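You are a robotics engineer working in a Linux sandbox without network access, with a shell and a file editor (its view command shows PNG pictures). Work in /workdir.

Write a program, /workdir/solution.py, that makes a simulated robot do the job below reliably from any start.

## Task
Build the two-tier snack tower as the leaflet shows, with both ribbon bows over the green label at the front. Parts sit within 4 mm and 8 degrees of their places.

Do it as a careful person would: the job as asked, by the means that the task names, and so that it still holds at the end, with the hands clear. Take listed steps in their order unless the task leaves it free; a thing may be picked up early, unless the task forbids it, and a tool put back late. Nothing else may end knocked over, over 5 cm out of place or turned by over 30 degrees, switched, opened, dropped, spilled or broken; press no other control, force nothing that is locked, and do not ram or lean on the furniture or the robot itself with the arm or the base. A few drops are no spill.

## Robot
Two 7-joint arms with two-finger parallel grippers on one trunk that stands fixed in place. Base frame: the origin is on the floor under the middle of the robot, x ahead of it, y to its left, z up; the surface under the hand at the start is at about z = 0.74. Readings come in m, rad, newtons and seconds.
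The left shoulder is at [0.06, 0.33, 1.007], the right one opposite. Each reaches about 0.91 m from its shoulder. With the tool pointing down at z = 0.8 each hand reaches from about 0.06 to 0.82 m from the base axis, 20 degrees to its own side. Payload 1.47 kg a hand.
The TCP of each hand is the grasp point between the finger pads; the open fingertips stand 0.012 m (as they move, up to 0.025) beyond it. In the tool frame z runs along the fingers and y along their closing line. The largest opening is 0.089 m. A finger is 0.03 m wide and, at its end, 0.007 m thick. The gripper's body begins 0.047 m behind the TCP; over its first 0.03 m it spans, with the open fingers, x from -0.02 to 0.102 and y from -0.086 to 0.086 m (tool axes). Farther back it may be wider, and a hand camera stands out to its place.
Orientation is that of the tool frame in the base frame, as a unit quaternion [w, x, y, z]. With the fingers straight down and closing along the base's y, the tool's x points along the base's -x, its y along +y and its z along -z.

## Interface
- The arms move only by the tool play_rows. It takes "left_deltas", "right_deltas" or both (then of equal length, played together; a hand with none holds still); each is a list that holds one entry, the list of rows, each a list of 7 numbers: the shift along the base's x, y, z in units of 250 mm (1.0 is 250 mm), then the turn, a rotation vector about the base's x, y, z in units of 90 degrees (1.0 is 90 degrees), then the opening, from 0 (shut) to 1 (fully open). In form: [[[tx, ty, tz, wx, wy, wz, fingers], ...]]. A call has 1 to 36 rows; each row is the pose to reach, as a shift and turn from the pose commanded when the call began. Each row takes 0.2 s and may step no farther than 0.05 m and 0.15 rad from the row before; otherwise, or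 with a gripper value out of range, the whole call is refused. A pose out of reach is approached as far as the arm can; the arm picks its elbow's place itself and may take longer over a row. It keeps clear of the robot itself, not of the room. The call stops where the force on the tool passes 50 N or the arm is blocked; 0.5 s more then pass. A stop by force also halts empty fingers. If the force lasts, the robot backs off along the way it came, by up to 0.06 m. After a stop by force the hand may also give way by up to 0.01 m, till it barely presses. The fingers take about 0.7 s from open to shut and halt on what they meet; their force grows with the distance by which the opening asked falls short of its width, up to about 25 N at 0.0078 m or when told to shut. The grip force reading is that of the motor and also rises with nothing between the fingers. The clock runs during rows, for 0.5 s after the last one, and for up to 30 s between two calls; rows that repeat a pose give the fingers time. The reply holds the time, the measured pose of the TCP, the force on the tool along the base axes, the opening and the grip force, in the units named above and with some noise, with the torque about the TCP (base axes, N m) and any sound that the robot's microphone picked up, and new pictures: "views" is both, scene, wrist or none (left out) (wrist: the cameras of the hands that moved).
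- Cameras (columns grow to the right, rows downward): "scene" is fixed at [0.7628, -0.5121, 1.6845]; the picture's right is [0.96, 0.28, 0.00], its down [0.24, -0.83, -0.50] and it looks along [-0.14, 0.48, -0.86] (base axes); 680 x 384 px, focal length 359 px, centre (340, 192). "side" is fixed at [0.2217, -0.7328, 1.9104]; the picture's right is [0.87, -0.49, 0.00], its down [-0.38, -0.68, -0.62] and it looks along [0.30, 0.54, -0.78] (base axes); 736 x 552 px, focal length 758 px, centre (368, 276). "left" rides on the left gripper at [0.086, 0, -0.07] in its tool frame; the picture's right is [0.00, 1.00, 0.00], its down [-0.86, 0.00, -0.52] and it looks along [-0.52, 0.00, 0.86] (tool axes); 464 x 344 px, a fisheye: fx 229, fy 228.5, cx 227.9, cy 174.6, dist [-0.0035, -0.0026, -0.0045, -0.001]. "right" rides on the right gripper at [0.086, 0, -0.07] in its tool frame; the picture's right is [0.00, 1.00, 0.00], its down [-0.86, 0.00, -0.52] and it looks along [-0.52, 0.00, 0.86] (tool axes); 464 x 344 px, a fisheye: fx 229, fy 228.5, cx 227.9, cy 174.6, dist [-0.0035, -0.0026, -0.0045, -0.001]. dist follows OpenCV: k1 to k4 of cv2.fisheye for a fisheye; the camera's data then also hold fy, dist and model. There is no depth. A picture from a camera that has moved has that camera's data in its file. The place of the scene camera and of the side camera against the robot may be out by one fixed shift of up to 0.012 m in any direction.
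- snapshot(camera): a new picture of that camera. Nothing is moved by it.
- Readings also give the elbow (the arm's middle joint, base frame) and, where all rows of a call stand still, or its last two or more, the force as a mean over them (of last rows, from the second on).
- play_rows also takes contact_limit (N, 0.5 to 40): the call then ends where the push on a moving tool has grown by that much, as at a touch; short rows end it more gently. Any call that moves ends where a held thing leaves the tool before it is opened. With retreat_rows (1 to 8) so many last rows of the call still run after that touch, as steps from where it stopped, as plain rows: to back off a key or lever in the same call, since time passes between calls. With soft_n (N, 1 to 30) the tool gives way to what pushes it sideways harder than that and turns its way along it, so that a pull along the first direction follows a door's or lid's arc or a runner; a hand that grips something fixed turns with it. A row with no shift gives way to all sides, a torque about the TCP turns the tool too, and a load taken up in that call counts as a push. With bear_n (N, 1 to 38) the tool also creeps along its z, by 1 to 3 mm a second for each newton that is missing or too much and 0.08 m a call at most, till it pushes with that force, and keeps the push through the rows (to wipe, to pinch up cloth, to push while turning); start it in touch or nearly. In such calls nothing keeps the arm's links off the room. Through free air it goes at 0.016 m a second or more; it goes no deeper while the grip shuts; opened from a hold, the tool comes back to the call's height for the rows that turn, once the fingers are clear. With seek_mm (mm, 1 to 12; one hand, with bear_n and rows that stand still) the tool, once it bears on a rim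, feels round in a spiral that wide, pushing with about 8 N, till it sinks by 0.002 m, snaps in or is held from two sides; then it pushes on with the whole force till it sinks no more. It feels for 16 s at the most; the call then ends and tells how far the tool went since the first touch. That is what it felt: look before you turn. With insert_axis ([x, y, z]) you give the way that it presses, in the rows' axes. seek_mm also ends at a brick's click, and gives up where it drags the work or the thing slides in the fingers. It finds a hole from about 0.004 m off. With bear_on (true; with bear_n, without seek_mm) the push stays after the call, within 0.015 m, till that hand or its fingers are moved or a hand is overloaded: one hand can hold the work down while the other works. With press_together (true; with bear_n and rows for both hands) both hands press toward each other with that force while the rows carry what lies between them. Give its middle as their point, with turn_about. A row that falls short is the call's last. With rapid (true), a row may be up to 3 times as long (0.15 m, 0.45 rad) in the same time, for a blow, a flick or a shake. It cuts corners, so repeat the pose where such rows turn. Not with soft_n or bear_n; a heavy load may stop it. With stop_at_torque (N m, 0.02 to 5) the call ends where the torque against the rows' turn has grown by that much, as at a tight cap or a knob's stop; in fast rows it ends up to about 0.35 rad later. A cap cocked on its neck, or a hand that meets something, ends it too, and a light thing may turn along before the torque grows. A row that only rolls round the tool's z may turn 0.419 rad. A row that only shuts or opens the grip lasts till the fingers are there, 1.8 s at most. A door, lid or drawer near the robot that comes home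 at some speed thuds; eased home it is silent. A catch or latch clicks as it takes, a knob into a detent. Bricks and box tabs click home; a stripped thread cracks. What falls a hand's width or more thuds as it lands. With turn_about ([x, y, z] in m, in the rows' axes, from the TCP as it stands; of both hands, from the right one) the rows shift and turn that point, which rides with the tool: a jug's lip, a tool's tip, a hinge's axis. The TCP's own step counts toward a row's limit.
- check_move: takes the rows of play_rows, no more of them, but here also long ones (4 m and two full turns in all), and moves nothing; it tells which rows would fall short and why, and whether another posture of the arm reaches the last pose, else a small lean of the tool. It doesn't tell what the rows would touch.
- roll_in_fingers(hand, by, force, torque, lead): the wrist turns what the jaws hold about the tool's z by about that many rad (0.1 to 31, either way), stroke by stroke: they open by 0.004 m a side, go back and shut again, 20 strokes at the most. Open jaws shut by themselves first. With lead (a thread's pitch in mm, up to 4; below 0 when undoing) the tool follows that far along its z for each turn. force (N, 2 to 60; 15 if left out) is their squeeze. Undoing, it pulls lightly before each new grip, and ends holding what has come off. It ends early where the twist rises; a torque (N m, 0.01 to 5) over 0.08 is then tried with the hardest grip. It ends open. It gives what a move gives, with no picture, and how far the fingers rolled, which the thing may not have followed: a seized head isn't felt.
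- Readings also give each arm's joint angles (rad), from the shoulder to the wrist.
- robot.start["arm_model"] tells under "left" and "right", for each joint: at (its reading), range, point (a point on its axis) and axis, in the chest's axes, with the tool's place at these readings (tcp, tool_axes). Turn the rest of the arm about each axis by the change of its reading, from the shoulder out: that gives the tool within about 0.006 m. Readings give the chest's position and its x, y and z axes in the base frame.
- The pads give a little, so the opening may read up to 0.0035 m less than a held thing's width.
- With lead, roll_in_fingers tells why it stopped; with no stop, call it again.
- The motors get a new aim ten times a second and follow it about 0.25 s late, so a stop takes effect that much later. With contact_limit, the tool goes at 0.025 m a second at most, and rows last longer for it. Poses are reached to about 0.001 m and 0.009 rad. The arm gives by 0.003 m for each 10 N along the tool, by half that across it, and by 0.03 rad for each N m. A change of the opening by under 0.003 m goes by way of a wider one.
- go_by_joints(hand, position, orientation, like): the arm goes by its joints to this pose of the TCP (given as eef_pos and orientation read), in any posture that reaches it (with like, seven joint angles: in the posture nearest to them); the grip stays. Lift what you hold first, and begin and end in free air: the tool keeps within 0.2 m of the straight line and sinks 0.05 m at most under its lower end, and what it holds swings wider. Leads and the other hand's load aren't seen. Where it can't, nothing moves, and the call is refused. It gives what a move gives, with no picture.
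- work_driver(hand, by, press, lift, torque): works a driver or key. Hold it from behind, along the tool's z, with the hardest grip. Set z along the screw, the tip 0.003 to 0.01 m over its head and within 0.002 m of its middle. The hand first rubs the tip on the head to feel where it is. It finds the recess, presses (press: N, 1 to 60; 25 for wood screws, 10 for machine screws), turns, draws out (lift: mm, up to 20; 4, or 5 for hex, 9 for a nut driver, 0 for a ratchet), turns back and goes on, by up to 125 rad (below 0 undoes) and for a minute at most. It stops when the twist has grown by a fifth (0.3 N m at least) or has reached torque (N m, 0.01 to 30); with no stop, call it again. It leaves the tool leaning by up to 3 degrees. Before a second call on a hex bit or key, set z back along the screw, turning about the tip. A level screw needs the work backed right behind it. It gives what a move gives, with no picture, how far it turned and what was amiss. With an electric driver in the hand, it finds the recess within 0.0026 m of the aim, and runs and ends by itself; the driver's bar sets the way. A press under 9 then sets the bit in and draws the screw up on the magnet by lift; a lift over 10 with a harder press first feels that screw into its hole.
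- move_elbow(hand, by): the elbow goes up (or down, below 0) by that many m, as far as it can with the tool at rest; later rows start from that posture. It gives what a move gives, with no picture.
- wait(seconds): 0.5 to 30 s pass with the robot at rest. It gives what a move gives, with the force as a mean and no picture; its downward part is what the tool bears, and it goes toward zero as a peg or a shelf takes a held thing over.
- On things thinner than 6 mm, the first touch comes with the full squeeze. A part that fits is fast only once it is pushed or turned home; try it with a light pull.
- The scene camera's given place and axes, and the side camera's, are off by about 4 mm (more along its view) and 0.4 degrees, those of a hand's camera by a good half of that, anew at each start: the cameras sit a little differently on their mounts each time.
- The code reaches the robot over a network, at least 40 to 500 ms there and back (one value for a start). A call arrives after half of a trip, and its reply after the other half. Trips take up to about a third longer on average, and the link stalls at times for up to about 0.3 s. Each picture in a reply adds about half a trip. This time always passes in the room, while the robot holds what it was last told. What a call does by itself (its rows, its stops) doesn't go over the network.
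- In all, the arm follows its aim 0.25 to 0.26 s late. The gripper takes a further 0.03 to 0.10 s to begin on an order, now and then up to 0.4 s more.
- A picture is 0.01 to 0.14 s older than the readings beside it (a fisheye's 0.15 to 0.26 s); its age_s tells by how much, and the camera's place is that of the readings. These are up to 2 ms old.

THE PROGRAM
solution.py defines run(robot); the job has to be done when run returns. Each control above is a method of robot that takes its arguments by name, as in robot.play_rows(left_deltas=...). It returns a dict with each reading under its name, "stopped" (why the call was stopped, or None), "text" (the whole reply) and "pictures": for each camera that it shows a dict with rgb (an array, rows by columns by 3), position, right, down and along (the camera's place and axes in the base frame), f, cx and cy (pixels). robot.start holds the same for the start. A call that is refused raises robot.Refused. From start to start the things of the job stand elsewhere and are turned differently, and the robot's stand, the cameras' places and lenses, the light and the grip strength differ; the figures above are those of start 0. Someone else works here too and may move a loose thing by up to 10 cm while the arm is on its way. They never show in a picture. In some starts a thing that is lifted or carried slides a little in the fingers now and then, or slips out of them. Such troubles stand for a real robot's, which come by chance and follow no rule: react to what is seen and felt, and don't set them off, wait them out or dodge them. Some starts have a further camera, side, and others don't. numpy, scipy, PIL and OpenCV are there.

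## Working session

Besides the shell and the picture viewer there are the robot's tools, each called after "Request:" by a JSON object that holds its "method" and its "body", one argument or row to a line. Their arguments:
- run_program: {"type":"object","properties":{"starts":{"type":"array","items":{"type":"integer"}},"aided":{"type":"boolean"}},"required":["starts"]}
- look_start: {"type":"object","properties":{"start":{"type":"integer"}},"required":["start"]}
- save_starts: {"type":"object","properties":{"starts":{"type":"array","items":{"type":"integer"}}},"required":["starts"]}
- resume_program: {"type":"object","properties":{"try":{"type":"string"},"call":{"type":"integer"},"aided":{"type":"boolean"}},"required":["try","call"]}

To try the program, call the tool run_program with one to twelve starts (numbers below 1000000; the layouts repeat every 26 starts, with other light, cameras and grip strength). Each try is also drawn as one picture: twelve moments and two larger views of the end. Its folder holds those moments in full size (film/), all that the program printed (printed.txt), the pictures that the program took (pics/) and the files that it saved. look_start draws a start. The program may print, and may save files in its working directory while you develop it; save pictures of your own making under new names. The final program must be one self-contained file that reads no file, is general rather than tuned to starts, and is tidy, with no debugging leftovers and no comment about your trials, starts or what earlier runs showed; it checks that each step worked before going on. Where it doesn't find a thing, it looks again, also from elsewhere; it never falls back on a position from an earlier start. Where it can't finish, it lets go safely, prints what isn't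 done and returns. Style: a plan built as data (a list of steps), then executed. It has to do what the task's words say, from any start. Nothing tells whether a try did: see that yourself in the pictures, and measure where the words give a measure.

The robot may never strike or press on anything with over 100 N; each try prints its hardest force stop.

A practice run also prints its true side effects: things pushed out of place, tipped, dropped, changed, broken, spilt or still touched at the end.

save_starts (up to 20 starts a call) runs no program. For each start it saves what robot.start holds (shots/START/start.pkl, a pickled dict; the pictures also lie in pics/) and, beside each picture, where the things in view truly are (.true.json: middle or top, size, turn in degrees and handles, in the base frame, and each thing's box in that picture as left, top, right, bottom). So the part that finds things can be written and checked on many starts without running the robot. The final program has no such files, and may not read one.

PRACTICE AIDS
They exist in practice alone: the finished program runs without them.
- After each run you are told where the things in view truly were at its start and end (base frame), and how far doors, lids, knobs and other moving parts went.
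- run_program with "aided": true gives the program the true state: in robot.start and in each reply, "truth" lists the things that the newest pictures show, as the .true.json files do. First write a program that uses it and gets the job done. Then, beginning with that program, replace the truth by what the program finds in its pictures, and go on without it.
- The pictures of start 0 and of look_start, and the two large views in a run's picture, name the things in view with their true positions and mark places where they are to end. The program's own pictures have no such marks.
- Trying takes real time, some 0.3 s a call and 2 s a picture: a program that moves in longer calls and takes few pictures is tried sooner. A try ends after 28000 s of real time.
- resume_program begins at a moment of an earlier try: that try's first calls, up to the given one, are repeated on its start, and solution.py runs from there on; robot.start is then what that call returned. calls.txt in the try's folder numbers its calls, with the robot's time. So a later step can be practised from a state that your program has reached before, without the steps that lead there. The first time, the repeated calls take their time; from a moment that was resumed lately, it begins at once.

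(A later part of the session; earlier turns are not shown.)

```bash
cd /workdir/dev; cat p5_fit.py; cat p7_hand.py
```

```text
# ---------------------------------------------------------------- fitting shapes to pictures

LEVEL_SPREAD = (0.005, 0.005, 0, 0, 0, 0.1)
FREE_SPREAD = (0.005, 0.005, 0.005, 0.1, 0.1, 0.1)
SEATED_SPREAD = (0.002, 0.002, 0.001, 0.02, 0.02, 0.04)
HELD_SPREAD = (0.002, 0.0007, 0.0015, 0.006, 0.03, 0.006)
LINEAR = np.linspace(0, 1, 256) ** 2.5


def nudged(frame, middle, changes, axes=np.eye(3)):
    """The frame, shifted and turned about its middle by changes (n, 6) given along some axes."""
    changes, centre = np.atleast_2d(changes), apply(frame, middle)
    spins = Rotation.from_rotvec(changes[:, 3:] @ axes.T).as_matrix()
    out = np.tile(np.eye(4), (len(changes), 1, 1))
    out[:, :3, :3] = spins @ frame[:3, :3]
    out[:, :3, 3] = centre + changes[:, :3] @ axes.T + spins @ (frame[:3, 3] - centre)
    return out


def coverage(patches, frames, views, maps):
    """For each pose: the evidence summed over the patches' pixels, and the number of those that count."""
    frames = np.reshape(frames, (-1, 4, 4))
    score, area = np.zeros((2, len(frames)))
    points, normals = patches[:, :3].T.astype(np.float32), patches[:, 3:].T.astype(np.float32)
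    offsets = (points * normals).sum(0)
    for view, weights in zip(views, maps):
        local = (inv(view.eye) @ frames).astype(np.float32)
        middles = local[:, :3, :3] @ points.mean(1) + local[:, :3, 3]
        reach = np.ptp(points, axis=1).max() / 2
        chosen = np.nonzero(middles[:, 2] + reach > 0.6 * np.linalg.norm(middles, axis=1))[0]
        for part in np.array_split(chosen, len(chosen) // 400 + 1):
            if len(part):
                axes, places = local[part, :3, :3], local[part, :3, 3]
                x, y, z = np.moveaxis(axes @ points + places[..., None], 1, 0)
                facing = -(places[:, None] @ axes)[:, 0] @ normals - offsets
                square = x * x + y * y + z * z
                size = np.maximum(facing, 0) / (square * np.sqrt(square)) * view.focal[0] ** 2
                found = sample(weights, *view.pixels(x, y, z))
                score[part] += (size * found).sum(1)
                area[part] += (size * np.minimum(2 * np.abs(found), 1)).sum(1)
    return score, area


def guesses(shape, rest, views, maps, ground, count, rng):
    """Poses at rest that put a point of the shape on a pixel of its colour."""
    spots = [np.nonzero(weights > 0.6) for weights in maps]
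    total = sum(len(rows) for rows, _ in spots)
    out = [np.zeros((0, 4, 4))]
    for view, (rows, columns) in zip(views, spots):
        picks = rng.integers(len(rows) or 1, size=count * len(rows) // max(total, 1))
        rays = view.rays(columns[picks], rows[picks])
        frames = np.tile(np.eye(4), (len(picks), 1, 1))
        frames[:, :3, :3] = about(2, rng.uniform(-np.pi, np.pi, len(picks)))
        frames = frames @ rest
        patches = shape.patches[rng.integers(len(shape.patches), size=len(picks))]
        points = (frames[:, :3, :3] @ patches[:, :3, None])[..., 0] + frames[:, :3, 3]
        normals = (frames[:, :3, :3] @ patches[:, 3:, None])[..., 0]
        lengths = (MAT_TOP + points[:, 2] - view.eye[2, 3]) / np.minimum(rays[:, 2], -1e-3)
        frames[:, :2, 3] += (view.eye[:3, 3] + lengths[:, None] * rays - points)[:, :2]
        frames[:, 2, 3] += ground(frames[:, :3, :3] @ shape.middle + frames[:, :3, 3])
        out.append(frames[((normals * rays).sum(1) < 0) & (rays[:, 2] < -0.4)])
    return np.concatenate(out)


def climb(shape, frame, views, maps, spread, rng, rounds=7, axes=np.eye(3)):
    """The pose near the given one that covers its colour best, and its score."""
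    for scale in np.geomspace(1, 0.12, rounds):
        changes = rng.normal(size=(90, 6)) * spread * scale * (rng.random((90, 6)) < 0.7)
        changes[0] = 0
        scores = coverage(shape.patches, nudged(frame, shape.middle, changes, axes), views, maps)[0]
        order = np.argsort(-scores)
        frames = nudged(frame, shape.middle, [changes[order[0]], changes[order[:8]].mean(0)], axes)
        scores = coverage(shape.patches, frames, views, maps)[0]
        frame = frames[scores.argmax()]
    return frame, scores.max()


def visible_edges(shape, frame, view, others):
    """The rows of the shape's edges that this view can show; the last column now tells creases from the outline."""
    eye = view.eye[:3, 3]
    edges = moved(frame, shape.edges)
    sight = unit(eye - edges[:, :3])
    a, b = (sight * edges[:, 6:9]).sum(1), (sight * edges[:, 9:12]).sum(1)
    crease = (edges[:, 12] > 0) & (np.minimum(a, b) > 0.08)
    border = (np.maximum(a, b) > 0.05 * edges[:, 12]) & (np.minimum(a, b) <= 0)
    chosen = np.nonzero((crease | border) & (sight @ view.eye[:3, 2] < -0.3))[0]
    pixels = view.project(edges[chosen, :3])
    seen = sample(view.labels, *pixels.T, UNSEEN, cv2.INTER_NEAREST)[0] != UNSEEN if len(chosen) else []
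    chosen = chosen[seen]
    own = shape.solids if shape in (BASE, TIER) else []
    points = edges[chosen, :3]
    blocked = hidden(points, eye, others, 0.0015) | hidden(points, eye, own and placed(frame, own), -0.001)
    return np.c_[shape.edges[:, :12], crease][chosen[~blocked]]


def edge_normals(view, edges, frame):
    """The pixels of edge points, and the directions across the edges there."""
    pixels, ahead = (view.project(apply(frame, edges[:, :3] + way * edges[:, 3:6])) for way in (0, 0.001))
    return pixels, unit(ahead - pixels)[:, ::-1] * [1, -1]


def scan_edges(view, pixels, normals, reach, colours):
    """Every half pixel along each normal: the place and strength of an edge there, and how the colours change."""
    steps = np.arange(-reach - 1.5, reach + 1.6, 0.5)
    lines = pixels[:, None] + steps[:, None] * normals[:, None]
    sideways = normals[:, None, ::-1] * [1, -1]
    light = sum(LINEAR[sample(view.image, *np.moveaxis(lines + k * sideways, -1, 0))] for k in (-1.2, 0, 1.2)) / 3
    light = ndimage.gaussian_filter1d(light, 1.0, axis=1, mode="nearest")
    scale = 102 / (light.mean(1, keepdims=True) + 0.002) ** 0.6
    slopes = np.linalg.norm((light[:, 3:-1] - light[:, 1:-3]) * scale, axis=-1)
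    middle, before, after = slopes[:, 1:-1], slopes[:, :-2], slopes[:, 2:]
    peaks = (middle >= before) & (middle >= after)
    offsets = steps[3:-3] + peaks * 0.25 * (after - before) / np.maximum(2 * middle - before - after, 1e-6)
    own = np.isin(sample(view.labels, *np.moveaxis(lines, -1, 0), UNSEEN, cv2.INTER_NEAREST), colours)
    change = ndimage.gaussian_filter1d(np.abs(np.diff(own.astype(float), axis=1)), 2.5, axis=1)[:, 3:-2]
    return offsets, middle * peaks, change


def find_edges(view, pixels, normals, reach, colours, outline):
    """How far along each normal the picture has its edge, in pixels, and how strong that is."""
    offsets, strengths, change = scan_edges(view, pixels, normals, reach, colours)
    appeal = np.sqrt(strengths) * np.exp(-0.8 * (offsets / reach) ** 2) * (1 + 12 * change * outline[:, None])
    best = np.arange(len(pixels)), appeal.argmax(1)
    return offsets[best] * (appeal[best] > 0), strengths[best]


def edge_scores(shape, frame, frames, view, others, reach=18):
    """For many poses near a frame: how well the shape's edges would lie on the picture's, from 0 to 1."""
    edges = visible_edges(shape, frame, view, others)
    edges = edges[::len(edges) // 100 + 1]
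    if not len(edges):
        return np.zeros(len(frames))
    pixels, normals = edge_normals(view, edges, frame)
    offsets, strengths, change = scan_edges(view, pixels, normals, reach, shape.colours)
    worth = strengths ** 2 / (strengths ** 2 + 25) * np.where(edges[:, 12:], 0.7, np.clip(0.7 + 3 * change, 0, 1))
    grid = np.arange(-reach, reach + 0.1, 0.25)
    profiles = (worth[:, None] * np.exp(-((grid[:, None] - offsets[:, None]) / 0.8) ** 2)).max(-1)
    local = (inv(view.eye) @ frames).astype(np.float32)
    points = local[:, :3, :3] @ edges[:, :3].T.astype(np.float32) + local[:, :3, 3:]
    columns, rows = view.pixels(*np.moveaxis(points, 1, 0))
    moves = (columns - pixels[:, 0]) * normals[:, 0] + (rows - pixels[:, 1]) * normals[:, 1]
    return profiles[np.arange(len(edges)), np.clip((moves + reach) * 4, 0, len(grid) - 1).round().astype(int)].mean(1)


@dataclass
class Fit:
    frame: np.ndarray
    support: float
    count: int


def fit(shape, frame, views, spread=LEVEL_SPREAD, others=(), reach=5, pivot=None, mount_spread=(0,) * 6):
    """Lay the shape's edges on the pictures' edges.

    The spread tells how far the pose may be out, about the shape's middle or along the axes of a
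    pivot frame. With a mount spread, the camera's place on its mount is set right too.
    """
    middle, axes = (shape.middle, np.eye(3)) if pivot is None else (apply(inv(frame), pivot[:3, 3]), pivot[:3, :3])
    spread = np.array([*spread, *mount_spread], float)
    free, change = np.nonzero(spread)[0], np.zeros(12)
    support = count = 0
    for span in (reach, reach, (reach + 2) / 2, 2.5, 2, 2):
        trials = change + np.vstack([np.zeros(12), 1e-4 * np.eye(12)[free]])
        frames = nudged(frame, middle, trials[:, :6], axes)
        mounts = np.array([twist(trial[6:]) for trial in trials])
        if span >= 2.5:
            shown = [visible_edges(shape, frames[0], view, others) for view in views]
        slopes, misses, strengths = [], [], []
        for view, edges in zip(views, shown):
            if len(edges):
                local = inv(view.eye @ mounts) @ frames
                points = edges[:, :3] @ local[:, :3, :3].swapaxes(1, 2) + local[:, None, :3, 3]
                pixels = np.stack(view.pixels(*np.moveaxis(points, -1, 0)), -1)
                normals = edge_normals(view, edges, frames[0])[1]
                miss, strength = find_edges(view, pixels[0], normals, round(2 * span) / 2, shape.colours, 1 - edges[:, 12])
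                slopes.append(((pixels[1:] - pixels[0]) * normals).sum(-1).T / 1e-4)
                misses.append(miss)
                strengths.append(strength)
        if not misses:
            break
        slopes, misses, strengths = np.vstack(slopes), np.concatenate(misses), np.concatenate(strengths)
        step, trust = np.zeros(len(free)), np.clip(strengths / 12, 0, 1) ** 2
        for width in (span, span / 2, span / 4):
            weights = trust / (1 + ((misses - slopes @ step) / width) ** 2) ** 2
            step = np.linalg.solve((slopes.T * weights) @ slopes + np.diag(spread[free] ** -2),
                                   slopes.T @ (weights * misses) - change[free] / spread[free] ** 2)
        change[free] += step
        support = np.mean((np.abs(misses - slopes @ step) < 0.8) & (strengths > 4))
        count = len(misses)
    if change[6:].any():
        views[0].camera.mount = views[0].camera.mount @ twist(change[6:])
    return Fit(nudged(frame, middle, change[:6], axes)[0], float(support), count)


def fit_held(shape, frame, tool, view, others):
    """Fit a shape between the pads, where it may have slid down or swung round since it had this frame."""
    pads, spread = tool @ shift(z=0.012), np.array(HELD_SPREAD) * ((1, 1, 1, 1, 1, 1) if shape in BOXES else (1, 1, 1, 2, 1, 4))
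    middle, axes = apply(inv(frame), pads[:3, 3]), tool[:3, :3]
    down = unit(-tool[2, :3] * [1, 0, 1])
    aside, along, pitch = np.mgrid[-4:4.1:0.5, -3:15:0.5, -12:12.1:0.75].reshape(3, -1)
    changes = np.c_[(along[:, None] * down + aside[:, None] * np.cross(Y, down)) / 1000, np.outer(np.radians(pitch), Y)]
    costs = (0.06 * np.log1p(aside ** 2) + 0.05 * np.log1p((pitch / 1.5) ** 2)
             + np.where(along > 0, 0.012, 0.06) * np.log1p(along ** 2))
    start = frame
    for _ in range(2):
        frames = nudged(frame, middle, changes, axes)
        start = frames[(edge_scores(shape, start, frames, view, others) - costs).argmax()]
        sideways = np.mgrid[0:1, -1.5:1.6:0.25, 0:1, -2:2.1:0.5, 0:1, -3:3.1:0.5].reshape(6, -1).T * [0, 1e-3, 0, 0.0175, 0, 0.0175]
        frames = nudged(start, middle, sideways, axes)
        best = (edge_scores(shape, start, frames, view, others) - 0.01 * ((sideways / spread) ** 2).sum(1)).argmax()
        frame, start = nudged(frame, middle, sideways[best], axes)[0], frames[best]
    return fit(shape, start, [view], spread / 2, others, 2.5, pads)


def presence(shape, frame, views, others):
    """How many of the pixels that should show the shape have its colour, and how many have another."""
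    patches, right, wrong = moved(frame, shape.patches), 0.0, 0.0
    for view in views:
        sight = view.eye[:3, 3] - patches[:, :3]
        sizes = (sight * patches[:, 3:]).sum(1) / np.linalg.norm(sight, axis=1) ** 3 * view.focal[0] ** 2
        chosen = (sizes > 0) & (unit(sight) @ view.eye[:3, 2] < -0.55)
        chosen[chosen] = ~hidden(patches[chosen, :3], view.eye[:3, 3], others, 0.002)
        if chosen.any():
            labels = sample(view.labels, *view.project(patches[chosen, :3]).T, UNSEEN, cv2.INTER_NEAREST)[0]
            own = np.isin(labels, shape.colours)
            right += sizes[chosen] @ own
            wrong += sizes[chosen] @ (~own & (labels < VAGUE))
    return right, wrong


# ---------------------------------------------------------------- moving a hand

class Link:
    """The robot with its newest readings."""

    def __init__(self, robot):
        self.robot, self.state = robot, robot.start

    def call(self, control, **arguments):
        try:
            self.state = getattr(self.robot, control)(**arguments)
        except self.robot.Refused as refusal:
            note("refused", refusal)  #dbg
            raise Blocked(f"the robot refused a move ({refusal})") from refusal
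        return self.state


def between(start, end, parts):
    """The poses at these parts of the straight way from one pose to another."""
    spin = Rotation.from_matrix(end[:3, :3] @ start[:3, :3].T).as_rotvec()
    return [pose(start[:3, 3] + part * (end[:3, 3] - start[:3, 3]), Rotation.from_rotvec(part * spin).as_matrix() @ start[:3, :3])
            for part in parts]


def line(stops, step):
    """Poses at most a step apart along straight lines through the stops, without the first."""
    out = []
    for start, end in zip(stops, stops[1:]):
        distance, angle = apart(start, end)
        count = max(1, math.ceil(distance / step), math.ceil(angle / 7.5))
        out += between(start, end, np.arange(1, count + 1) / count)
    return out


class Hand:
    """One arm with its gripper and camera. `held` is the thing in the fingers, with its pose in the tool's frame."""

    def __init__(self, link, side):
        self.link, self.side = link, side
        self.arm, self.camera = Arm(link.state, side), Camera()
        self.aim, self.opening, self.held = self.tool, FULL_OPENING, None
        self.home = pose(self.arm.shoulder + (0.21, 0, 0.02)) @ POINTING_DOWN
        self.parked = self.solids(self.arm.solve(self.home)[0])[0]

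    def read(self, name):
        return np.array(self.link.state[f"{self.side}_{name}"])

    @property
    def tool(self):
        return pose(self.read("eef_pos"), Rotation.from_quat(np.roll(self.read("orientation"), -1)).as_matrix())

    @property
    def joints(self):
        return self.read("joint angles")

    @property
    def width(self):
        return float(self.read("gripper_width"))

    @property
    def load(self):
        return self.held.solids if self.held else np.zeros((0, 17))

    def solids(self, joints=None):
        """Links, gripper and load at joint angles (n, 7), or as they stand."""
        tools, links = self.arm.forward(self.joints[None] if joints is None else joints)
        return np.concatenate([links, placed(tools, [*HOUSING, *fingers(self.width), *self.load])], 1)

    def check_hold(self):
        if self.held and self.width < 0.006:
            name, self.held = self.held.shape.name, None
            raise Trouble(f"the {name} slipped out of the fingers")

    def glide(self, *targets, opening=None, step=0.03, rest=0, **options):
        """Go along straight lines through the targets; tell whether the last one was reached."""
        self.opening = self.opening if opening is None else float(np.clip(opening, 0, FULL_OPENING))
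        poses = line([self.aim, *(targets or [self.aim])], step)
        poses += poses[-1:] * rest
        for first in range(0, len(poses), 36):
            rows = [np.r_[(frame[:3, 3] - self.aim[:3, 3]) / 0.25,
                          Rotation.from_matrix(frame[:3, :3] @ self.aim[:3, :3].T).as_rotvec() / (np.pi / 2),
                          self.opening / FULL_OPENING].tolist() for frame in poses[first:first + 36]]
            reply = self.link.call("play_rows", **{f"{self.side}_deltas": [rows]}, **options)
            if not self.arrive(poses[first:first + 36][-1], reply):
                return False
        return True

    def arrive(self, target, reply):
        reached = not reply["stopped"] and apart(self.tool, target)[0] < 0.007
        if not reached: note("short", self.side, (self.tool - target)[:3, 3], str(reply["stopped"])[:90], self.read("force"))  #dbg
        way = (target - self.aim)[:3, 3]
        part = np.clip((self.tool - self.aim)[:3, 3] @ way / (way @ way + 1e-12), 0, 1)
        (stop,) = between(self.aim, target, [1 if reached else part])
        distance, angle = apart(stop, self.tool)
        self.aim = stop if reached or (distance < 0.003 and angle < 2) else self.tool
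        self.check_hold()
        return reached

    def seek(self):
        """Bear down on a rim and feel round for the way in."""
        rows = [[0] * 6 + [self.opening / FULL_OPENING]] * 5
        self.link.call("play_rows", **{f"{self.side}_deltas": [rows]}, bear_n=5, seek_mm=4, insert_axis=[0, 0, -1])
        note("seek", self.link.state["text"][:330].replace("\n", " ").split("clock")[0][:70], str(self.link.state["stopped"])[30:90])  #dbg
        self.aim = self.tool
        self.check_hold()

    def legs(self, start, goal):
        """Postures that part a move by the joints so that the tool does not bulge and a load does not swing far."""
        postures = np.linspace(start, goal, 11)
        path = self.arm.forward(postures)[0][:, :3, 3]
        if (np.linalg.norm(path - np.linspace(path[0], path[-1], 11), axis=1).max() > 0.15
                or path[:, 2].min() < min(path[0, 2], path[-1, 2]) - 0.04
                or (self.held and abs(goal[5] - start[5]) > 0.75)):
            return self.legs(start, postures[5]) + self.legs(postures[5], goal)
        return [goal]

    def swing(self, target, joints):
        """Go to a pose by the joints; tell whether the robot did so, in the posture that was asked."""
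        postures = self.legs(self.joints, joints)
        for tool, posture in zip([*self.arm.forward(postures)[0][:-1], target], postures):
            orientation = np.roll(Rotation.from_matrix(tool[:3, :3]).as_quat(), 1)
            try:
                reply = self.link.call("go_by_joints", hand=self.side, position=tool[:3, 3].tolist(),
                                       orientation=orientation.tolist(), like=posture.tolist())
            except Blocked:
                return False
            if np.abs(self.joints - posture).max() > 0.4: note("posture", self.joints, posture)  #dbg
            if not self.arrive(tool, reply) or np.abs(self.joints - posture)[:4].max() > 0.6:
                return False
        return True

    def way_is_clear(self, start, goal, obstacles):
        joints = np.linspace(start, goal, 3 + int(np.abs(goal - start).max() / 0.06))
        gaps = clearance(self.solids(joints), obstacles)
        return gaps.min() >= min(0.015, gaps[0] - 0.002, gaps[-1] - 0.002)

    def travel(self, target, joints, obstacles):
        """Go to a pose in free air, by way of raised poses where the direct way is not clear."""
        if np.abs(joints - self.joints).max() < 0.03 and apart(self.aim, target)[0] < 0.001:
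            return
        here = self.aim
        middle = pose(np.r_[(here[:2, 3] + target[:2, 3]) / 2 * [0.8, 1], max(here[2, 3], target[2, 3], 1.0) + 0.06])
        solved = [self.arm.solve([middle @ POINTING_DOWN, shift(0.12, 0, 0.08) @ self.home])]
        for frame, posture in ((here, self.joints), (target, joints)):
            inward = unit(self.arm.shoulder - frame[:3, 3]) * [0.08, 0.08, 0]
            solved.append(self.arm.solve([pose(0.06 * Z) @ frame, pose(inward + 0.07 * Z) @ frame], posture))
            solved.append(([posture - 0.3 * np.eye(7)[1]], [0]))
        postures = np.array([self.joints, joints] + [q for found in solved for q, cost in zip(*found) if np.isfinite(cost)])
        stops = [here, target, *self.arm.forward(postures[2:])[0]]
        lengths = np.abs(postures[:, None] - postures).max(-1) + 0.5
        routes = [list(zip((0, *via), (*via, 1))) for count in range(4) for via in itertools.permutations(range(2, len(stops)), count)]
        clear = functools.cache(lambda a, b: self.way_is_clear(postures[a], postures[b], obstacles))
        refused = set()
        for legs in sorted(routes, key=lambda legs: sum(lengths[leg] for leg in legs)):
            if legs[0] not in refused and all(clear(*leg) for leg in legs):
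                if all(self.swing(stops[end], postures[end]) for _, end in legs):
                    return
                if self.aim is not here:
                    break
                refused.add(legs[0])
        raise Blocked(f"the {self.side} arm found no free way")

    def bearing(self, point):
        return math.degrees(math.atan2(*(point - self.arm.shoulder)[1::-1]))

    def look(self, *robot):
        """Stand still for a moment and take a picture; `robot` are further solids of the robot that it may show."""
        self.glide(views="wrist")
        gripper = placed(self.tool, HOUSING[:2] + fingers(self.width))
        return View(self.link.state["pictures"][self.side], self.camera, [*gripper, *robot])
```

```bash
cd /workdir/dev; cat p8_planner.py; cat p0_debug.py
```

```text
# ---------------------------------------------------------------- choosing grips and routes

CRUISE = 0.868
RELEASE_GAP = 0.004


@dataclass(eq=False)
class Grip:
    """The tool's pose in a part's frame, the part's width there and the room left beside it.

    A skew grip takes a standing pack a little askew, and may hold it by its corners.
    """
    frame: np.ndarray
    width: float
    cost: float = 0.0
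    gap: float = 0.007
    skew: bool = False

    @property
    def opening(self):
        return self.width + 2 * self.gap


def jaws(point, yaw, tilt, beyond):
    """A tool that closes along y turned by yaw, leans by tilt, and has its fingertips so far beyond the point."""
    return pose(point) @ turn(Z, yaw) @ turn(Y, -tilt) @ shift(z=0.0244 - beyond) @ POINTING_DOWN


def box_grips(shape):
    thick, wide, tall = shape.size
    out = []
    for yaw in range(0, 360, 90):
        width, depth = (thick, wide) if yaw % 180 else (wide, thick)
        for tilt in range(-90, 91, 15):
            sine, cosine = math.sin(math.radians(tilt)), math.cos(math.radians(tilt))
            overshoot = 0.010 * abs(sine) + FINGER_HALF * cosine - depth / 2 + 0.0035
            aside = math.copysign(max(overshoot, 0), -tilt) if abs(tilt) > 30 else 0
            for down, extra in ((0.011 + 0.008 * abs(sine), 0), (0.036, 0.6))[:1 + (abs(tilt) > 30)]:
                frame = jaws(apply(turn(Z, yaw), (aside, 0, tall - down)), yaw, tilt, 0.010)
                for end in (pose(), shift(z=tall) @ turn(X, 180)):
                    out += [Grip(end @ frame, width, extra), Grip(end @ frame, width, extra + 1, 0.004)]
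                    out += [Grip(end @ turn(Z, skew) @ frame, width, extra + 2 + abs(skew) / 4, 0.004 + depth * abs(skew) / 120, True)
                            for skew in (-20, -10, 10, 20) if 40 < abs(tilt) < 65]
    return out


def hoop_grips(shape):
    bow = (-shape.size[0] / 2 - 0.0155, 0, 0.007)
    return [Grip(jaws(bow, 0, tilt, 0.0034), 0.058, abs(tilt - 15) / 15, 0.008) for tilt in (15, 25)]


GRIPS = {shape: box_grips(shape) for shape in BOXES} | {shape: hoop_grips(shape) for shape in HOOPS} | {
    BASE: [Grip(jaws(pocket(0.0375, side, BASE_TOP)[:3, 3], side + yaw, tilt, 0.012), 0.033, gap=0.006)
           for side in range(0, 360, 90) for yaw in (90, -90) for tilt in (0,)],
    TIER: [Grip(jaws((0, 0, POST_TOP - 0.020), yaw, tilt, 0.012), 0.026, gap=0.010)
           for yaw in range(0, 360, 15) for tilt in (0, 15, 30)],
    TOPPER: [Grip(jaws((0, 0, 0.017), -90, tilt, 0.012), 0.014, gap=0.009) for tilt in (0, -15, -30, 15)]
            + [Grip(jaws((0, 0, 0.0385), yaw, tilt, 0.010), 0.051, 2) for yaw in (0, 180) for tilt in (0, 15, 30, 45, -45)],
}


@dataclass
class Route:
    """A straight-line path of the tool, with the posture at its first stop."""
    hand: Hand
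    stops: list
    joints: np.ndarray
    cost: float


@dataclass
class Pick:
    thing: Thing
    grip: Grip
    route: Route
    lift: Route


def slant(tools):
    """The angle in degrees between the fingers and straight down."""
    return np.degrees(np.arccos(np.clip(-tools[..., 2, 2], -1, 1)))


def lowest(solids):
    return (solids[:, 2] - extent(solids, Z[None, None])[:, 0]).min()


def highest(solids):
    return (solids[:, 2] + extent(solids, Z[None, None])[:, 0]).max()


class Planner:
    """Finds grips, and paths on which the arm reaches and touches nothing."""

    def __init__(self, scene, hands):
        self.scene, self.hands = scene, hands

    def obstacles(self, hand, *but):
        return np.vstack([self.scene.room(), POLE, self.scene.solids(*but)] + [other.parked for other in self.hands if other is not hand])

    def rate(self, hand, tools, gripper, obstacles, near=None):
        """Postures and costs of tool poses; the cost is infinite where a pose is out of reach or too tight."""
        joints, cost = hand.arm.solve(tools, near)
        chosen = np.isfinite(cost)
        if chosen.any():
            links = hand.arm.forward(joints[chosen])[1]
            gaps = np.min([clearance(placed(tools[chosen], gripper), obstacles),
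                           clearance(placed(tools[chosen], HOUSING), obstacles) - 0.004,
                           clearance(links, obstacles) - 0.008], 0)
            cost[chosen] += np.where(gaps > 0.001, np.clip(1 - gaps / 0.012, 0, 1) ** 2 * 2, np.inf)
        return joints, cost

    def trace(self, hand, stops, gripper, obstacles, near=None):
        """The route through the stops, or None."""
        tools = np.array([stops[0], *line(stops, 0.015)])
        if near is None:
            (near,), _ = hand.arm.solve(tools[len(tools) // 2])
        joints, cost = self.rate(hand, tools, gripper, obstacles, near)
        if not np.isfinite(cost).all() or np.abs(np.diff(joints[:, 3:], axis=0)).max() > 0.6:
            return None
        return Route(hand, list(stops), joints[0], float(cost.max()))

    def raised(self, hand, tool, solids, height):
        """Poses that have the solids above a height: straight up, then drawn ever nearer to the shoulder."""
        rise = max(0.01, height - lowest(placed(tool, [*solids, *HOUSING]))) * Z
        inward = unit((hand.arm.shoulder - tool[:3, 3]) * [1, 1, 0])
        return [pose(rise + pull * inward) @ tool for pull in (0, 0.025, 0.06)]

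    def headroom(self, point, *but):
        """The height that is safely above the things round a point."""
        near = [thing for thing in self.scene.all(*STOCK) if thing not in but and np.linalg.norm((thing.middle - point)[:2]) < 0.13]
        return max([CRUISE] + [highest(thing.solids) + 0.012 for thing in near])

    def approach(self, hand, thing, grip, but=()):
        """The route from above to the grip."""
        tool = thing.frame @ grip.frame
        near, open_fingers = tool @ shift(z=-0.035), fingers(grip.opening, grip.width)
        for hover in self.raised(hand, near, open_fingers, self.headroom(thing.middle) + 0.005):
            route = self.trace(hand, [hover, near, tool], open_fingers, self.obstacles(hand, thing, *but))
            if route:
                return route
        return None

    def lift(self, hand, thing, grip, near, but=()):
        """The route that takes a gripped thing up, clear of the others."""
        tool, load = thing.frame @ grip.frame, placed(inv(grip.frame), thing.shape.solids)
        free = shift(z=0.034 if thing.shape is TOPPER else 0.012) @ tool
        obstacles = self.obstacles(hand, thing, *but)
        if thing.shape is BASE:
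            return self.trace(hand, [tool, free], fingers(grip.width), obstacles, near)
        for top in self.raised(hand, free, load, self.headroom(thing.middle, thing)):
            route = self.trace(hand, [tool, free, top], fingers(grip.width), obstacles, near)
            if route and clearance(placed(np.array(line([free, top], 0.01)), load), obstacles).min() > -0.002:
                return route
        return None

    def options(self, thing, but=()):
        """Costs, hands and grips with which the thing can be held where it is, the cheapest first."""
        standing = abs(thing.frame[2, 2]) > 0.98
        grips = [grip for grip in GRIPS[thing.shape] if slant(thing.frame @ grip.frame) < 65 and (standing or not grip.skew)]
        out = []
        for width, gap in {(grip.width, grip.gap) for grip in grips}:
            group = [grip for grip in grips if (grip.width, grip.gap) == (width, gap)]
            tools = thing.frame @ np.array([grip.frame for grip in group])
            for hand in self.hands:
                costs = self.rate(hand, tools, fingers(group[0].opening, width), self.obstacles(hand, thing, *but))[1]
                out += [(cost + grip.cost + (angle / 40) ** 2, hand, grip)
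                        for cost, grip, angle in zip(costs, group, slant(tools)) if np.isfinite(cost)]
        return sorted(out, key=lambda option: option[0])

    def pick(self, hand, thing, grip, but=()):
        route = self.approach(hand, thing, grip, but)
        lift = route and self.lift(hand, thing, grip, route.joints, but)
        return lift and Pick(thing, grip, route, lift)

    def delivery(self, hand, shape, held, width, goal, drop, but=(), steepest=36):
        """The route that lowers a held thing straight into a goal, with room to let go and leave."""
        tool, load = goal @ inv(held), placed(held, shape.solids)
        if slant(tool) > steepest:
            return None
        height = max(self.headroom(goal[:3, 3], *but), lowest(placed(goal, shape.solids)) + drop + 0.012)
        above, obstacles = self.raised(hand, tool, load, height)[0], self.obstacles(hand, *but)
        route = self.trace(hand, [above, tool], fingers(width), obstacles)
        opened = fingers(width + 2 * RELEASE_GAP, width)
        if not route or not self.trace(hand, [tool, tool @ shift(z=-0.035)], opened, obstacles, route.joints):
            return None
        loose = self.scene.solids(*but, *[thing for thing in self.scene.things if thing.step or thing.shape is BASE])
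        if clearance(placed(np.array(line([above, tool], 0.02)), load), loose).min() < 0.001:
            return None
        route.cost += (slant(tool) / 14) ** 2
        return route

    def installing(self, hand, held, width, step, but=()):
        """The best route to a step's place, and the symmetry of the part that it uses; or None."""
        goal = self.scene.place(step)
        routes = [(self.delivery(hand, step.shape, held @ symmetry, width, goal, step.depth, but), symmetry)
                  for symmetry in step.shape.symmetries]
        return min((pair for pair in routes if pair[0]), key=lambda pair: pair[0].cost, default=None)

    def spots(self, hand, shape, but=()):
        """The handiest free and level places on the table, and their costs."""
        grid = np.array([(x, y, 0) for x in np.arange(-0.29, 0.13, 0.035) for y in np.arange(-0.42, 0.56, 0.035)])
        points = apply(self.scene.mat, grid)
        points[:, 2] = self.scene.ground(points)
        footprint = 0.03 if shape in BOXES else shape.radius
        frames = np.array([pose(point) for point in points])
        rooms = clearance(placed(frames, [drum(footprint, 0.004, 0.1)]), self.scene.solids(*but), 0.08)
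        handy = np.array([0.42, 0.1 * hand.arm.shoulder[1]])
        costs = 4 * np.linalg.norm(points[:, :2] - handy, axis=1) + 25 * (0.08 - rooms)
        costs[(rooms < 0.02) | (np.abs(self.scene.inside_mat(points)) < footprint + 0.005)] = np.inf
        best = np.argsort(costs)[:min(45, np.isfinite(costs).sum())]
        return frames[best], costs[best]

    def staging(self, hand, shape, held, width, rest, accept, but=()):
        """The route that sets a held thing down on a free spot in a resting pose that is accepted; or None."""
        spots, costs = self.spots(hand, shape, but)
        if slant(rest @ inv(held)) > 65 or not len(spots):
            return None
        goals = (spots[:, None] @ spun(pose(), range(0, 360, 20)) @ rest).reshape(-1, 4, 4)
        opened = fingers(width + 2 * RELEASE_GAP, width)
        costs = costs.repeat(18) + self.rate(hand, goals @ inv(held), opened, self.obstacles(hand, *but))[1]
        for index in np.argsort(costs)[:min(30, np.isfinite(costs).sum())]:
            route = self.delivery(hand, shape, held, width, goals[index], 0, but, 65)
            if route and accept(Thing(shape, goals[index])):
                return route
        return None

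    def direct(self, things, step, but=()):
        """The cheapest pick from which a step's place can be reached without letting go; or None."""
        away = (*but, *things) if len(things) == 1 else but
        ways = functools.cache(lambda hand, grip: self.installing(hand, inv(grip.frame), grip.width, step, away))
        best, least = None, np.inf
        options = [(cost, thing, hand, grip) for thing in things for cost, hand, grip in self.options(thing, but)]
        for cost, thing, hand, grip in sorted(options, key=lambda option: option[0]):
            if cost < least and ways(hand, grip) and cost + ways(hand, grip)[0].cost < least:
                pick = self.pick(hand, thing, grip, but)
                if pick:
                    best, least = pick, cost + ways(hand, grip)[0].cost
        return best

    def setting_down(self, hand, shape, held, width, step, but=(), may_lie=True):
        """The route to the most useful rest for a held thing: fit for the step, else upright, else lying."""
        def serves(thing):
            return self.direct([thing], step, but) is not None

        upright = [shift(z=-lowest(np.array(shape.solids))) @ end for end in shape.symmetries[::4]]
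        lying = [rest @ symmetry for rest in shape.rests[1:] for symmetry in shape.symmetries[:4] if may_lie]
        wishes = [(rest, serves) for rest in upright if step and step.shape is shape and shape is not TOPPER]
        wishes += [(rest, self.options) for rest in upright + lying]
        routes = (self.staging(hand, shape, held, width, rest, accept, but) for rest, accept in wishes)
        return next(filter(None, routes), None)

    def indirect(self, things, step, but=()):
        """The cheapest pick after which the thing can be stood on a free spot, or else laid there; or None."""
        options = [(cost + (min(slant(symmetry @ grip.frame) for symmetry in thing.shape.symmetries) / 40) ** 2, thing, hand, grip)
                   for thing in things for cost, hand, grip in self.options(thing, but)]
        options.sort(key=lambda option: option[0])
        for may_lie, (_, thing, hand, grip) in itertools.product((False, True), options[:30]):
            pick = self.pick(hand, thing, grip, but)
            if pick and self.setting_down(hand, thing.shape, inv(grip.frame), grip.width, step, (*but, thing), may_lie):
                return pick
        return None

    def base_goal(self):
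        """Where the base should stand: label to the front, and shifted a little if that helps the work."""
        base = self.scene.one(BASE)
        here = base.frame[:3, 3]
        points = here + level(np.vstack([(0, 0), circle(0.022, 12), circle(0.044, 24)]), 0)
        rooms = clearance(placed(np.array([pose(point) for point in points]), BASE.solids), self.scene.solids(base))
        strain = np.max([np.linalg.norm((points - hand.arm.shoulder)[:, :2], axis=1) for hand in self.hands], 0)
        costs = (np.maximum(strain - 0.66, 0) + 2 * np.maximum(0.075 - self.scene.inside_mat(points), 0)
                 + 0.2 * np.linalg.norm(points - here, axis=1) + np.maximum(0.025 - rooms, 0))
        costs[1:] += np.where(rooms[1:] < 0.012, np.inf, 0)
        if abs(heading(base.frame)) < 12 and costs[0] - costs.min() < 0.045:
            return base.frame
        return pose(points[costs.argmin()])

    def base_move(self, goal):
        """A pick of the base, and the stops of the tool that carry it toward its goal."""
        base = self.scene.one(BASE)
        for part in (1, 1 / 2, 1 / 3):
            frames = between(base.frame, goal, np.linspace(0, part, 9))
            found = []
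            for _, hand, grip in self.options(base):
                stops = [shift(z=0.012) @ frame @ grip.frame for frame in frames]
                route = self.trace(hand, stops, fingers(grip.opening), self.obstacles(hand, base))
                pick = route and self.pick(hand, base, grip)
                if pick and np.abs(pick.route.joints - route.joints)[3:].max() < 0.8:
                    found.append((route.cost, pick, stops))
            if found:
                return min(found, key=lambda option: option[0])[1:]
        raise Trouble("no grip on the base was found")

    def next_pick(self, step):
        """What to take up next for a step: its part, or else a pack that is in the way."""
        wanted, packs = self.scene.loose(step.shape), self.scene.loose(*BOXES)
        base = self.scene.one(BASE).middle
        strays = [thing for thing in packs if np.linalg.norm((thing.middle - base)[:2]) < 0.11]
        if strays and (pick := self.indirect(strays, step)):
            return pick
        pick = self.direct(wanted, step) or (step.shape in BOXES and self.indirect(wanted, step))
        if pick:
            return pick
        points = np.array([thing.middle for thing in wanted] + [base])
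        packs.sort(key=lambda thing: np.linalg.norm(points - thing.middle, axis=1).min())
        for count in (1, 2, 3):
            for blockers in itertools.combinations([thing for thing in packs if thing not in wanted][:4], count):
                if self.direct(wanted, step, blockers) or (step.shape in BOXES and self.indirect(wanted, step, blockers)):
                    if pick := self.indirect(blockers, None):
                        return pick
        raise Trouble(f"no grip on the {step.shape.name} was found")


import pickle as _pk, time as _tm
def note(*a):
    import numpy as np
    f=lambda x: np.array2string(x,precision=(4 if np.abs(x).max()<1.2 and x.size==3 and abs(x[2])>.5 else 2) if np.abs(x).max()>.05 else 4,suppress_small=True,separator=' ') if isinstance(x,np.ndarray) and x.ndim else (f'{float(x):.3g}' if isinstance(x,(float,np.floating,np.ndarray)) else str(x))
    print(f'[{Recorder.count}]',*map(f,a),flush=True)
class Recorder:
    count=0; builder=None; enabled=True
    def __init__(s,robot):
        s.robot=robot; s.start=robot.start; s.Refused=robot.Refused; s.f=open('record.pkl','wb') if Recorder.enabled else None; s.save('start',{},robot.start)
    def save(s,name,args,r):
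        import cv2
        if not s.f: return
        r=dict(r)
        b=Recorder.builder
        if b and r.get('pictures'):
            r['_state']=dict(mat=b.scene.mat,things=[(t.shape.name,t.frame,t.step and PLAN.index(t.step)-1) for t in b.scene.things],
                hands={h.side:(h.camera.mount,h.held and (h.held.shape.name,h.held.frame)) for h in b.hands})
        if r.get('pictures'): r['pictures']={k:{**p,'rgb':cv2.imencode('.png',p['rgb'])[1]} for k,p in r['pictures'].items()}
        _pk.dump((name,args,r),s.f); s.f.flush()
    def __getattr__(s,name):
        def call(**args):
            Recorder.count+=1
            try: r=getattr(s.robot,name)(**args)
            except s.Refused as e:
                s.save(name,args,{'refused':str(e)}); raise
            s.save(name,args,r)
            for l in str(r.get('text','')).split('\n'):
                if 'sound' in l.lower() or 'thud' in l: note('SOUND',l[:100])
            return r
        return call
def audit(b):
    note('cpu',_tm.process_time(),'clock',b.link.state['clock'])
```

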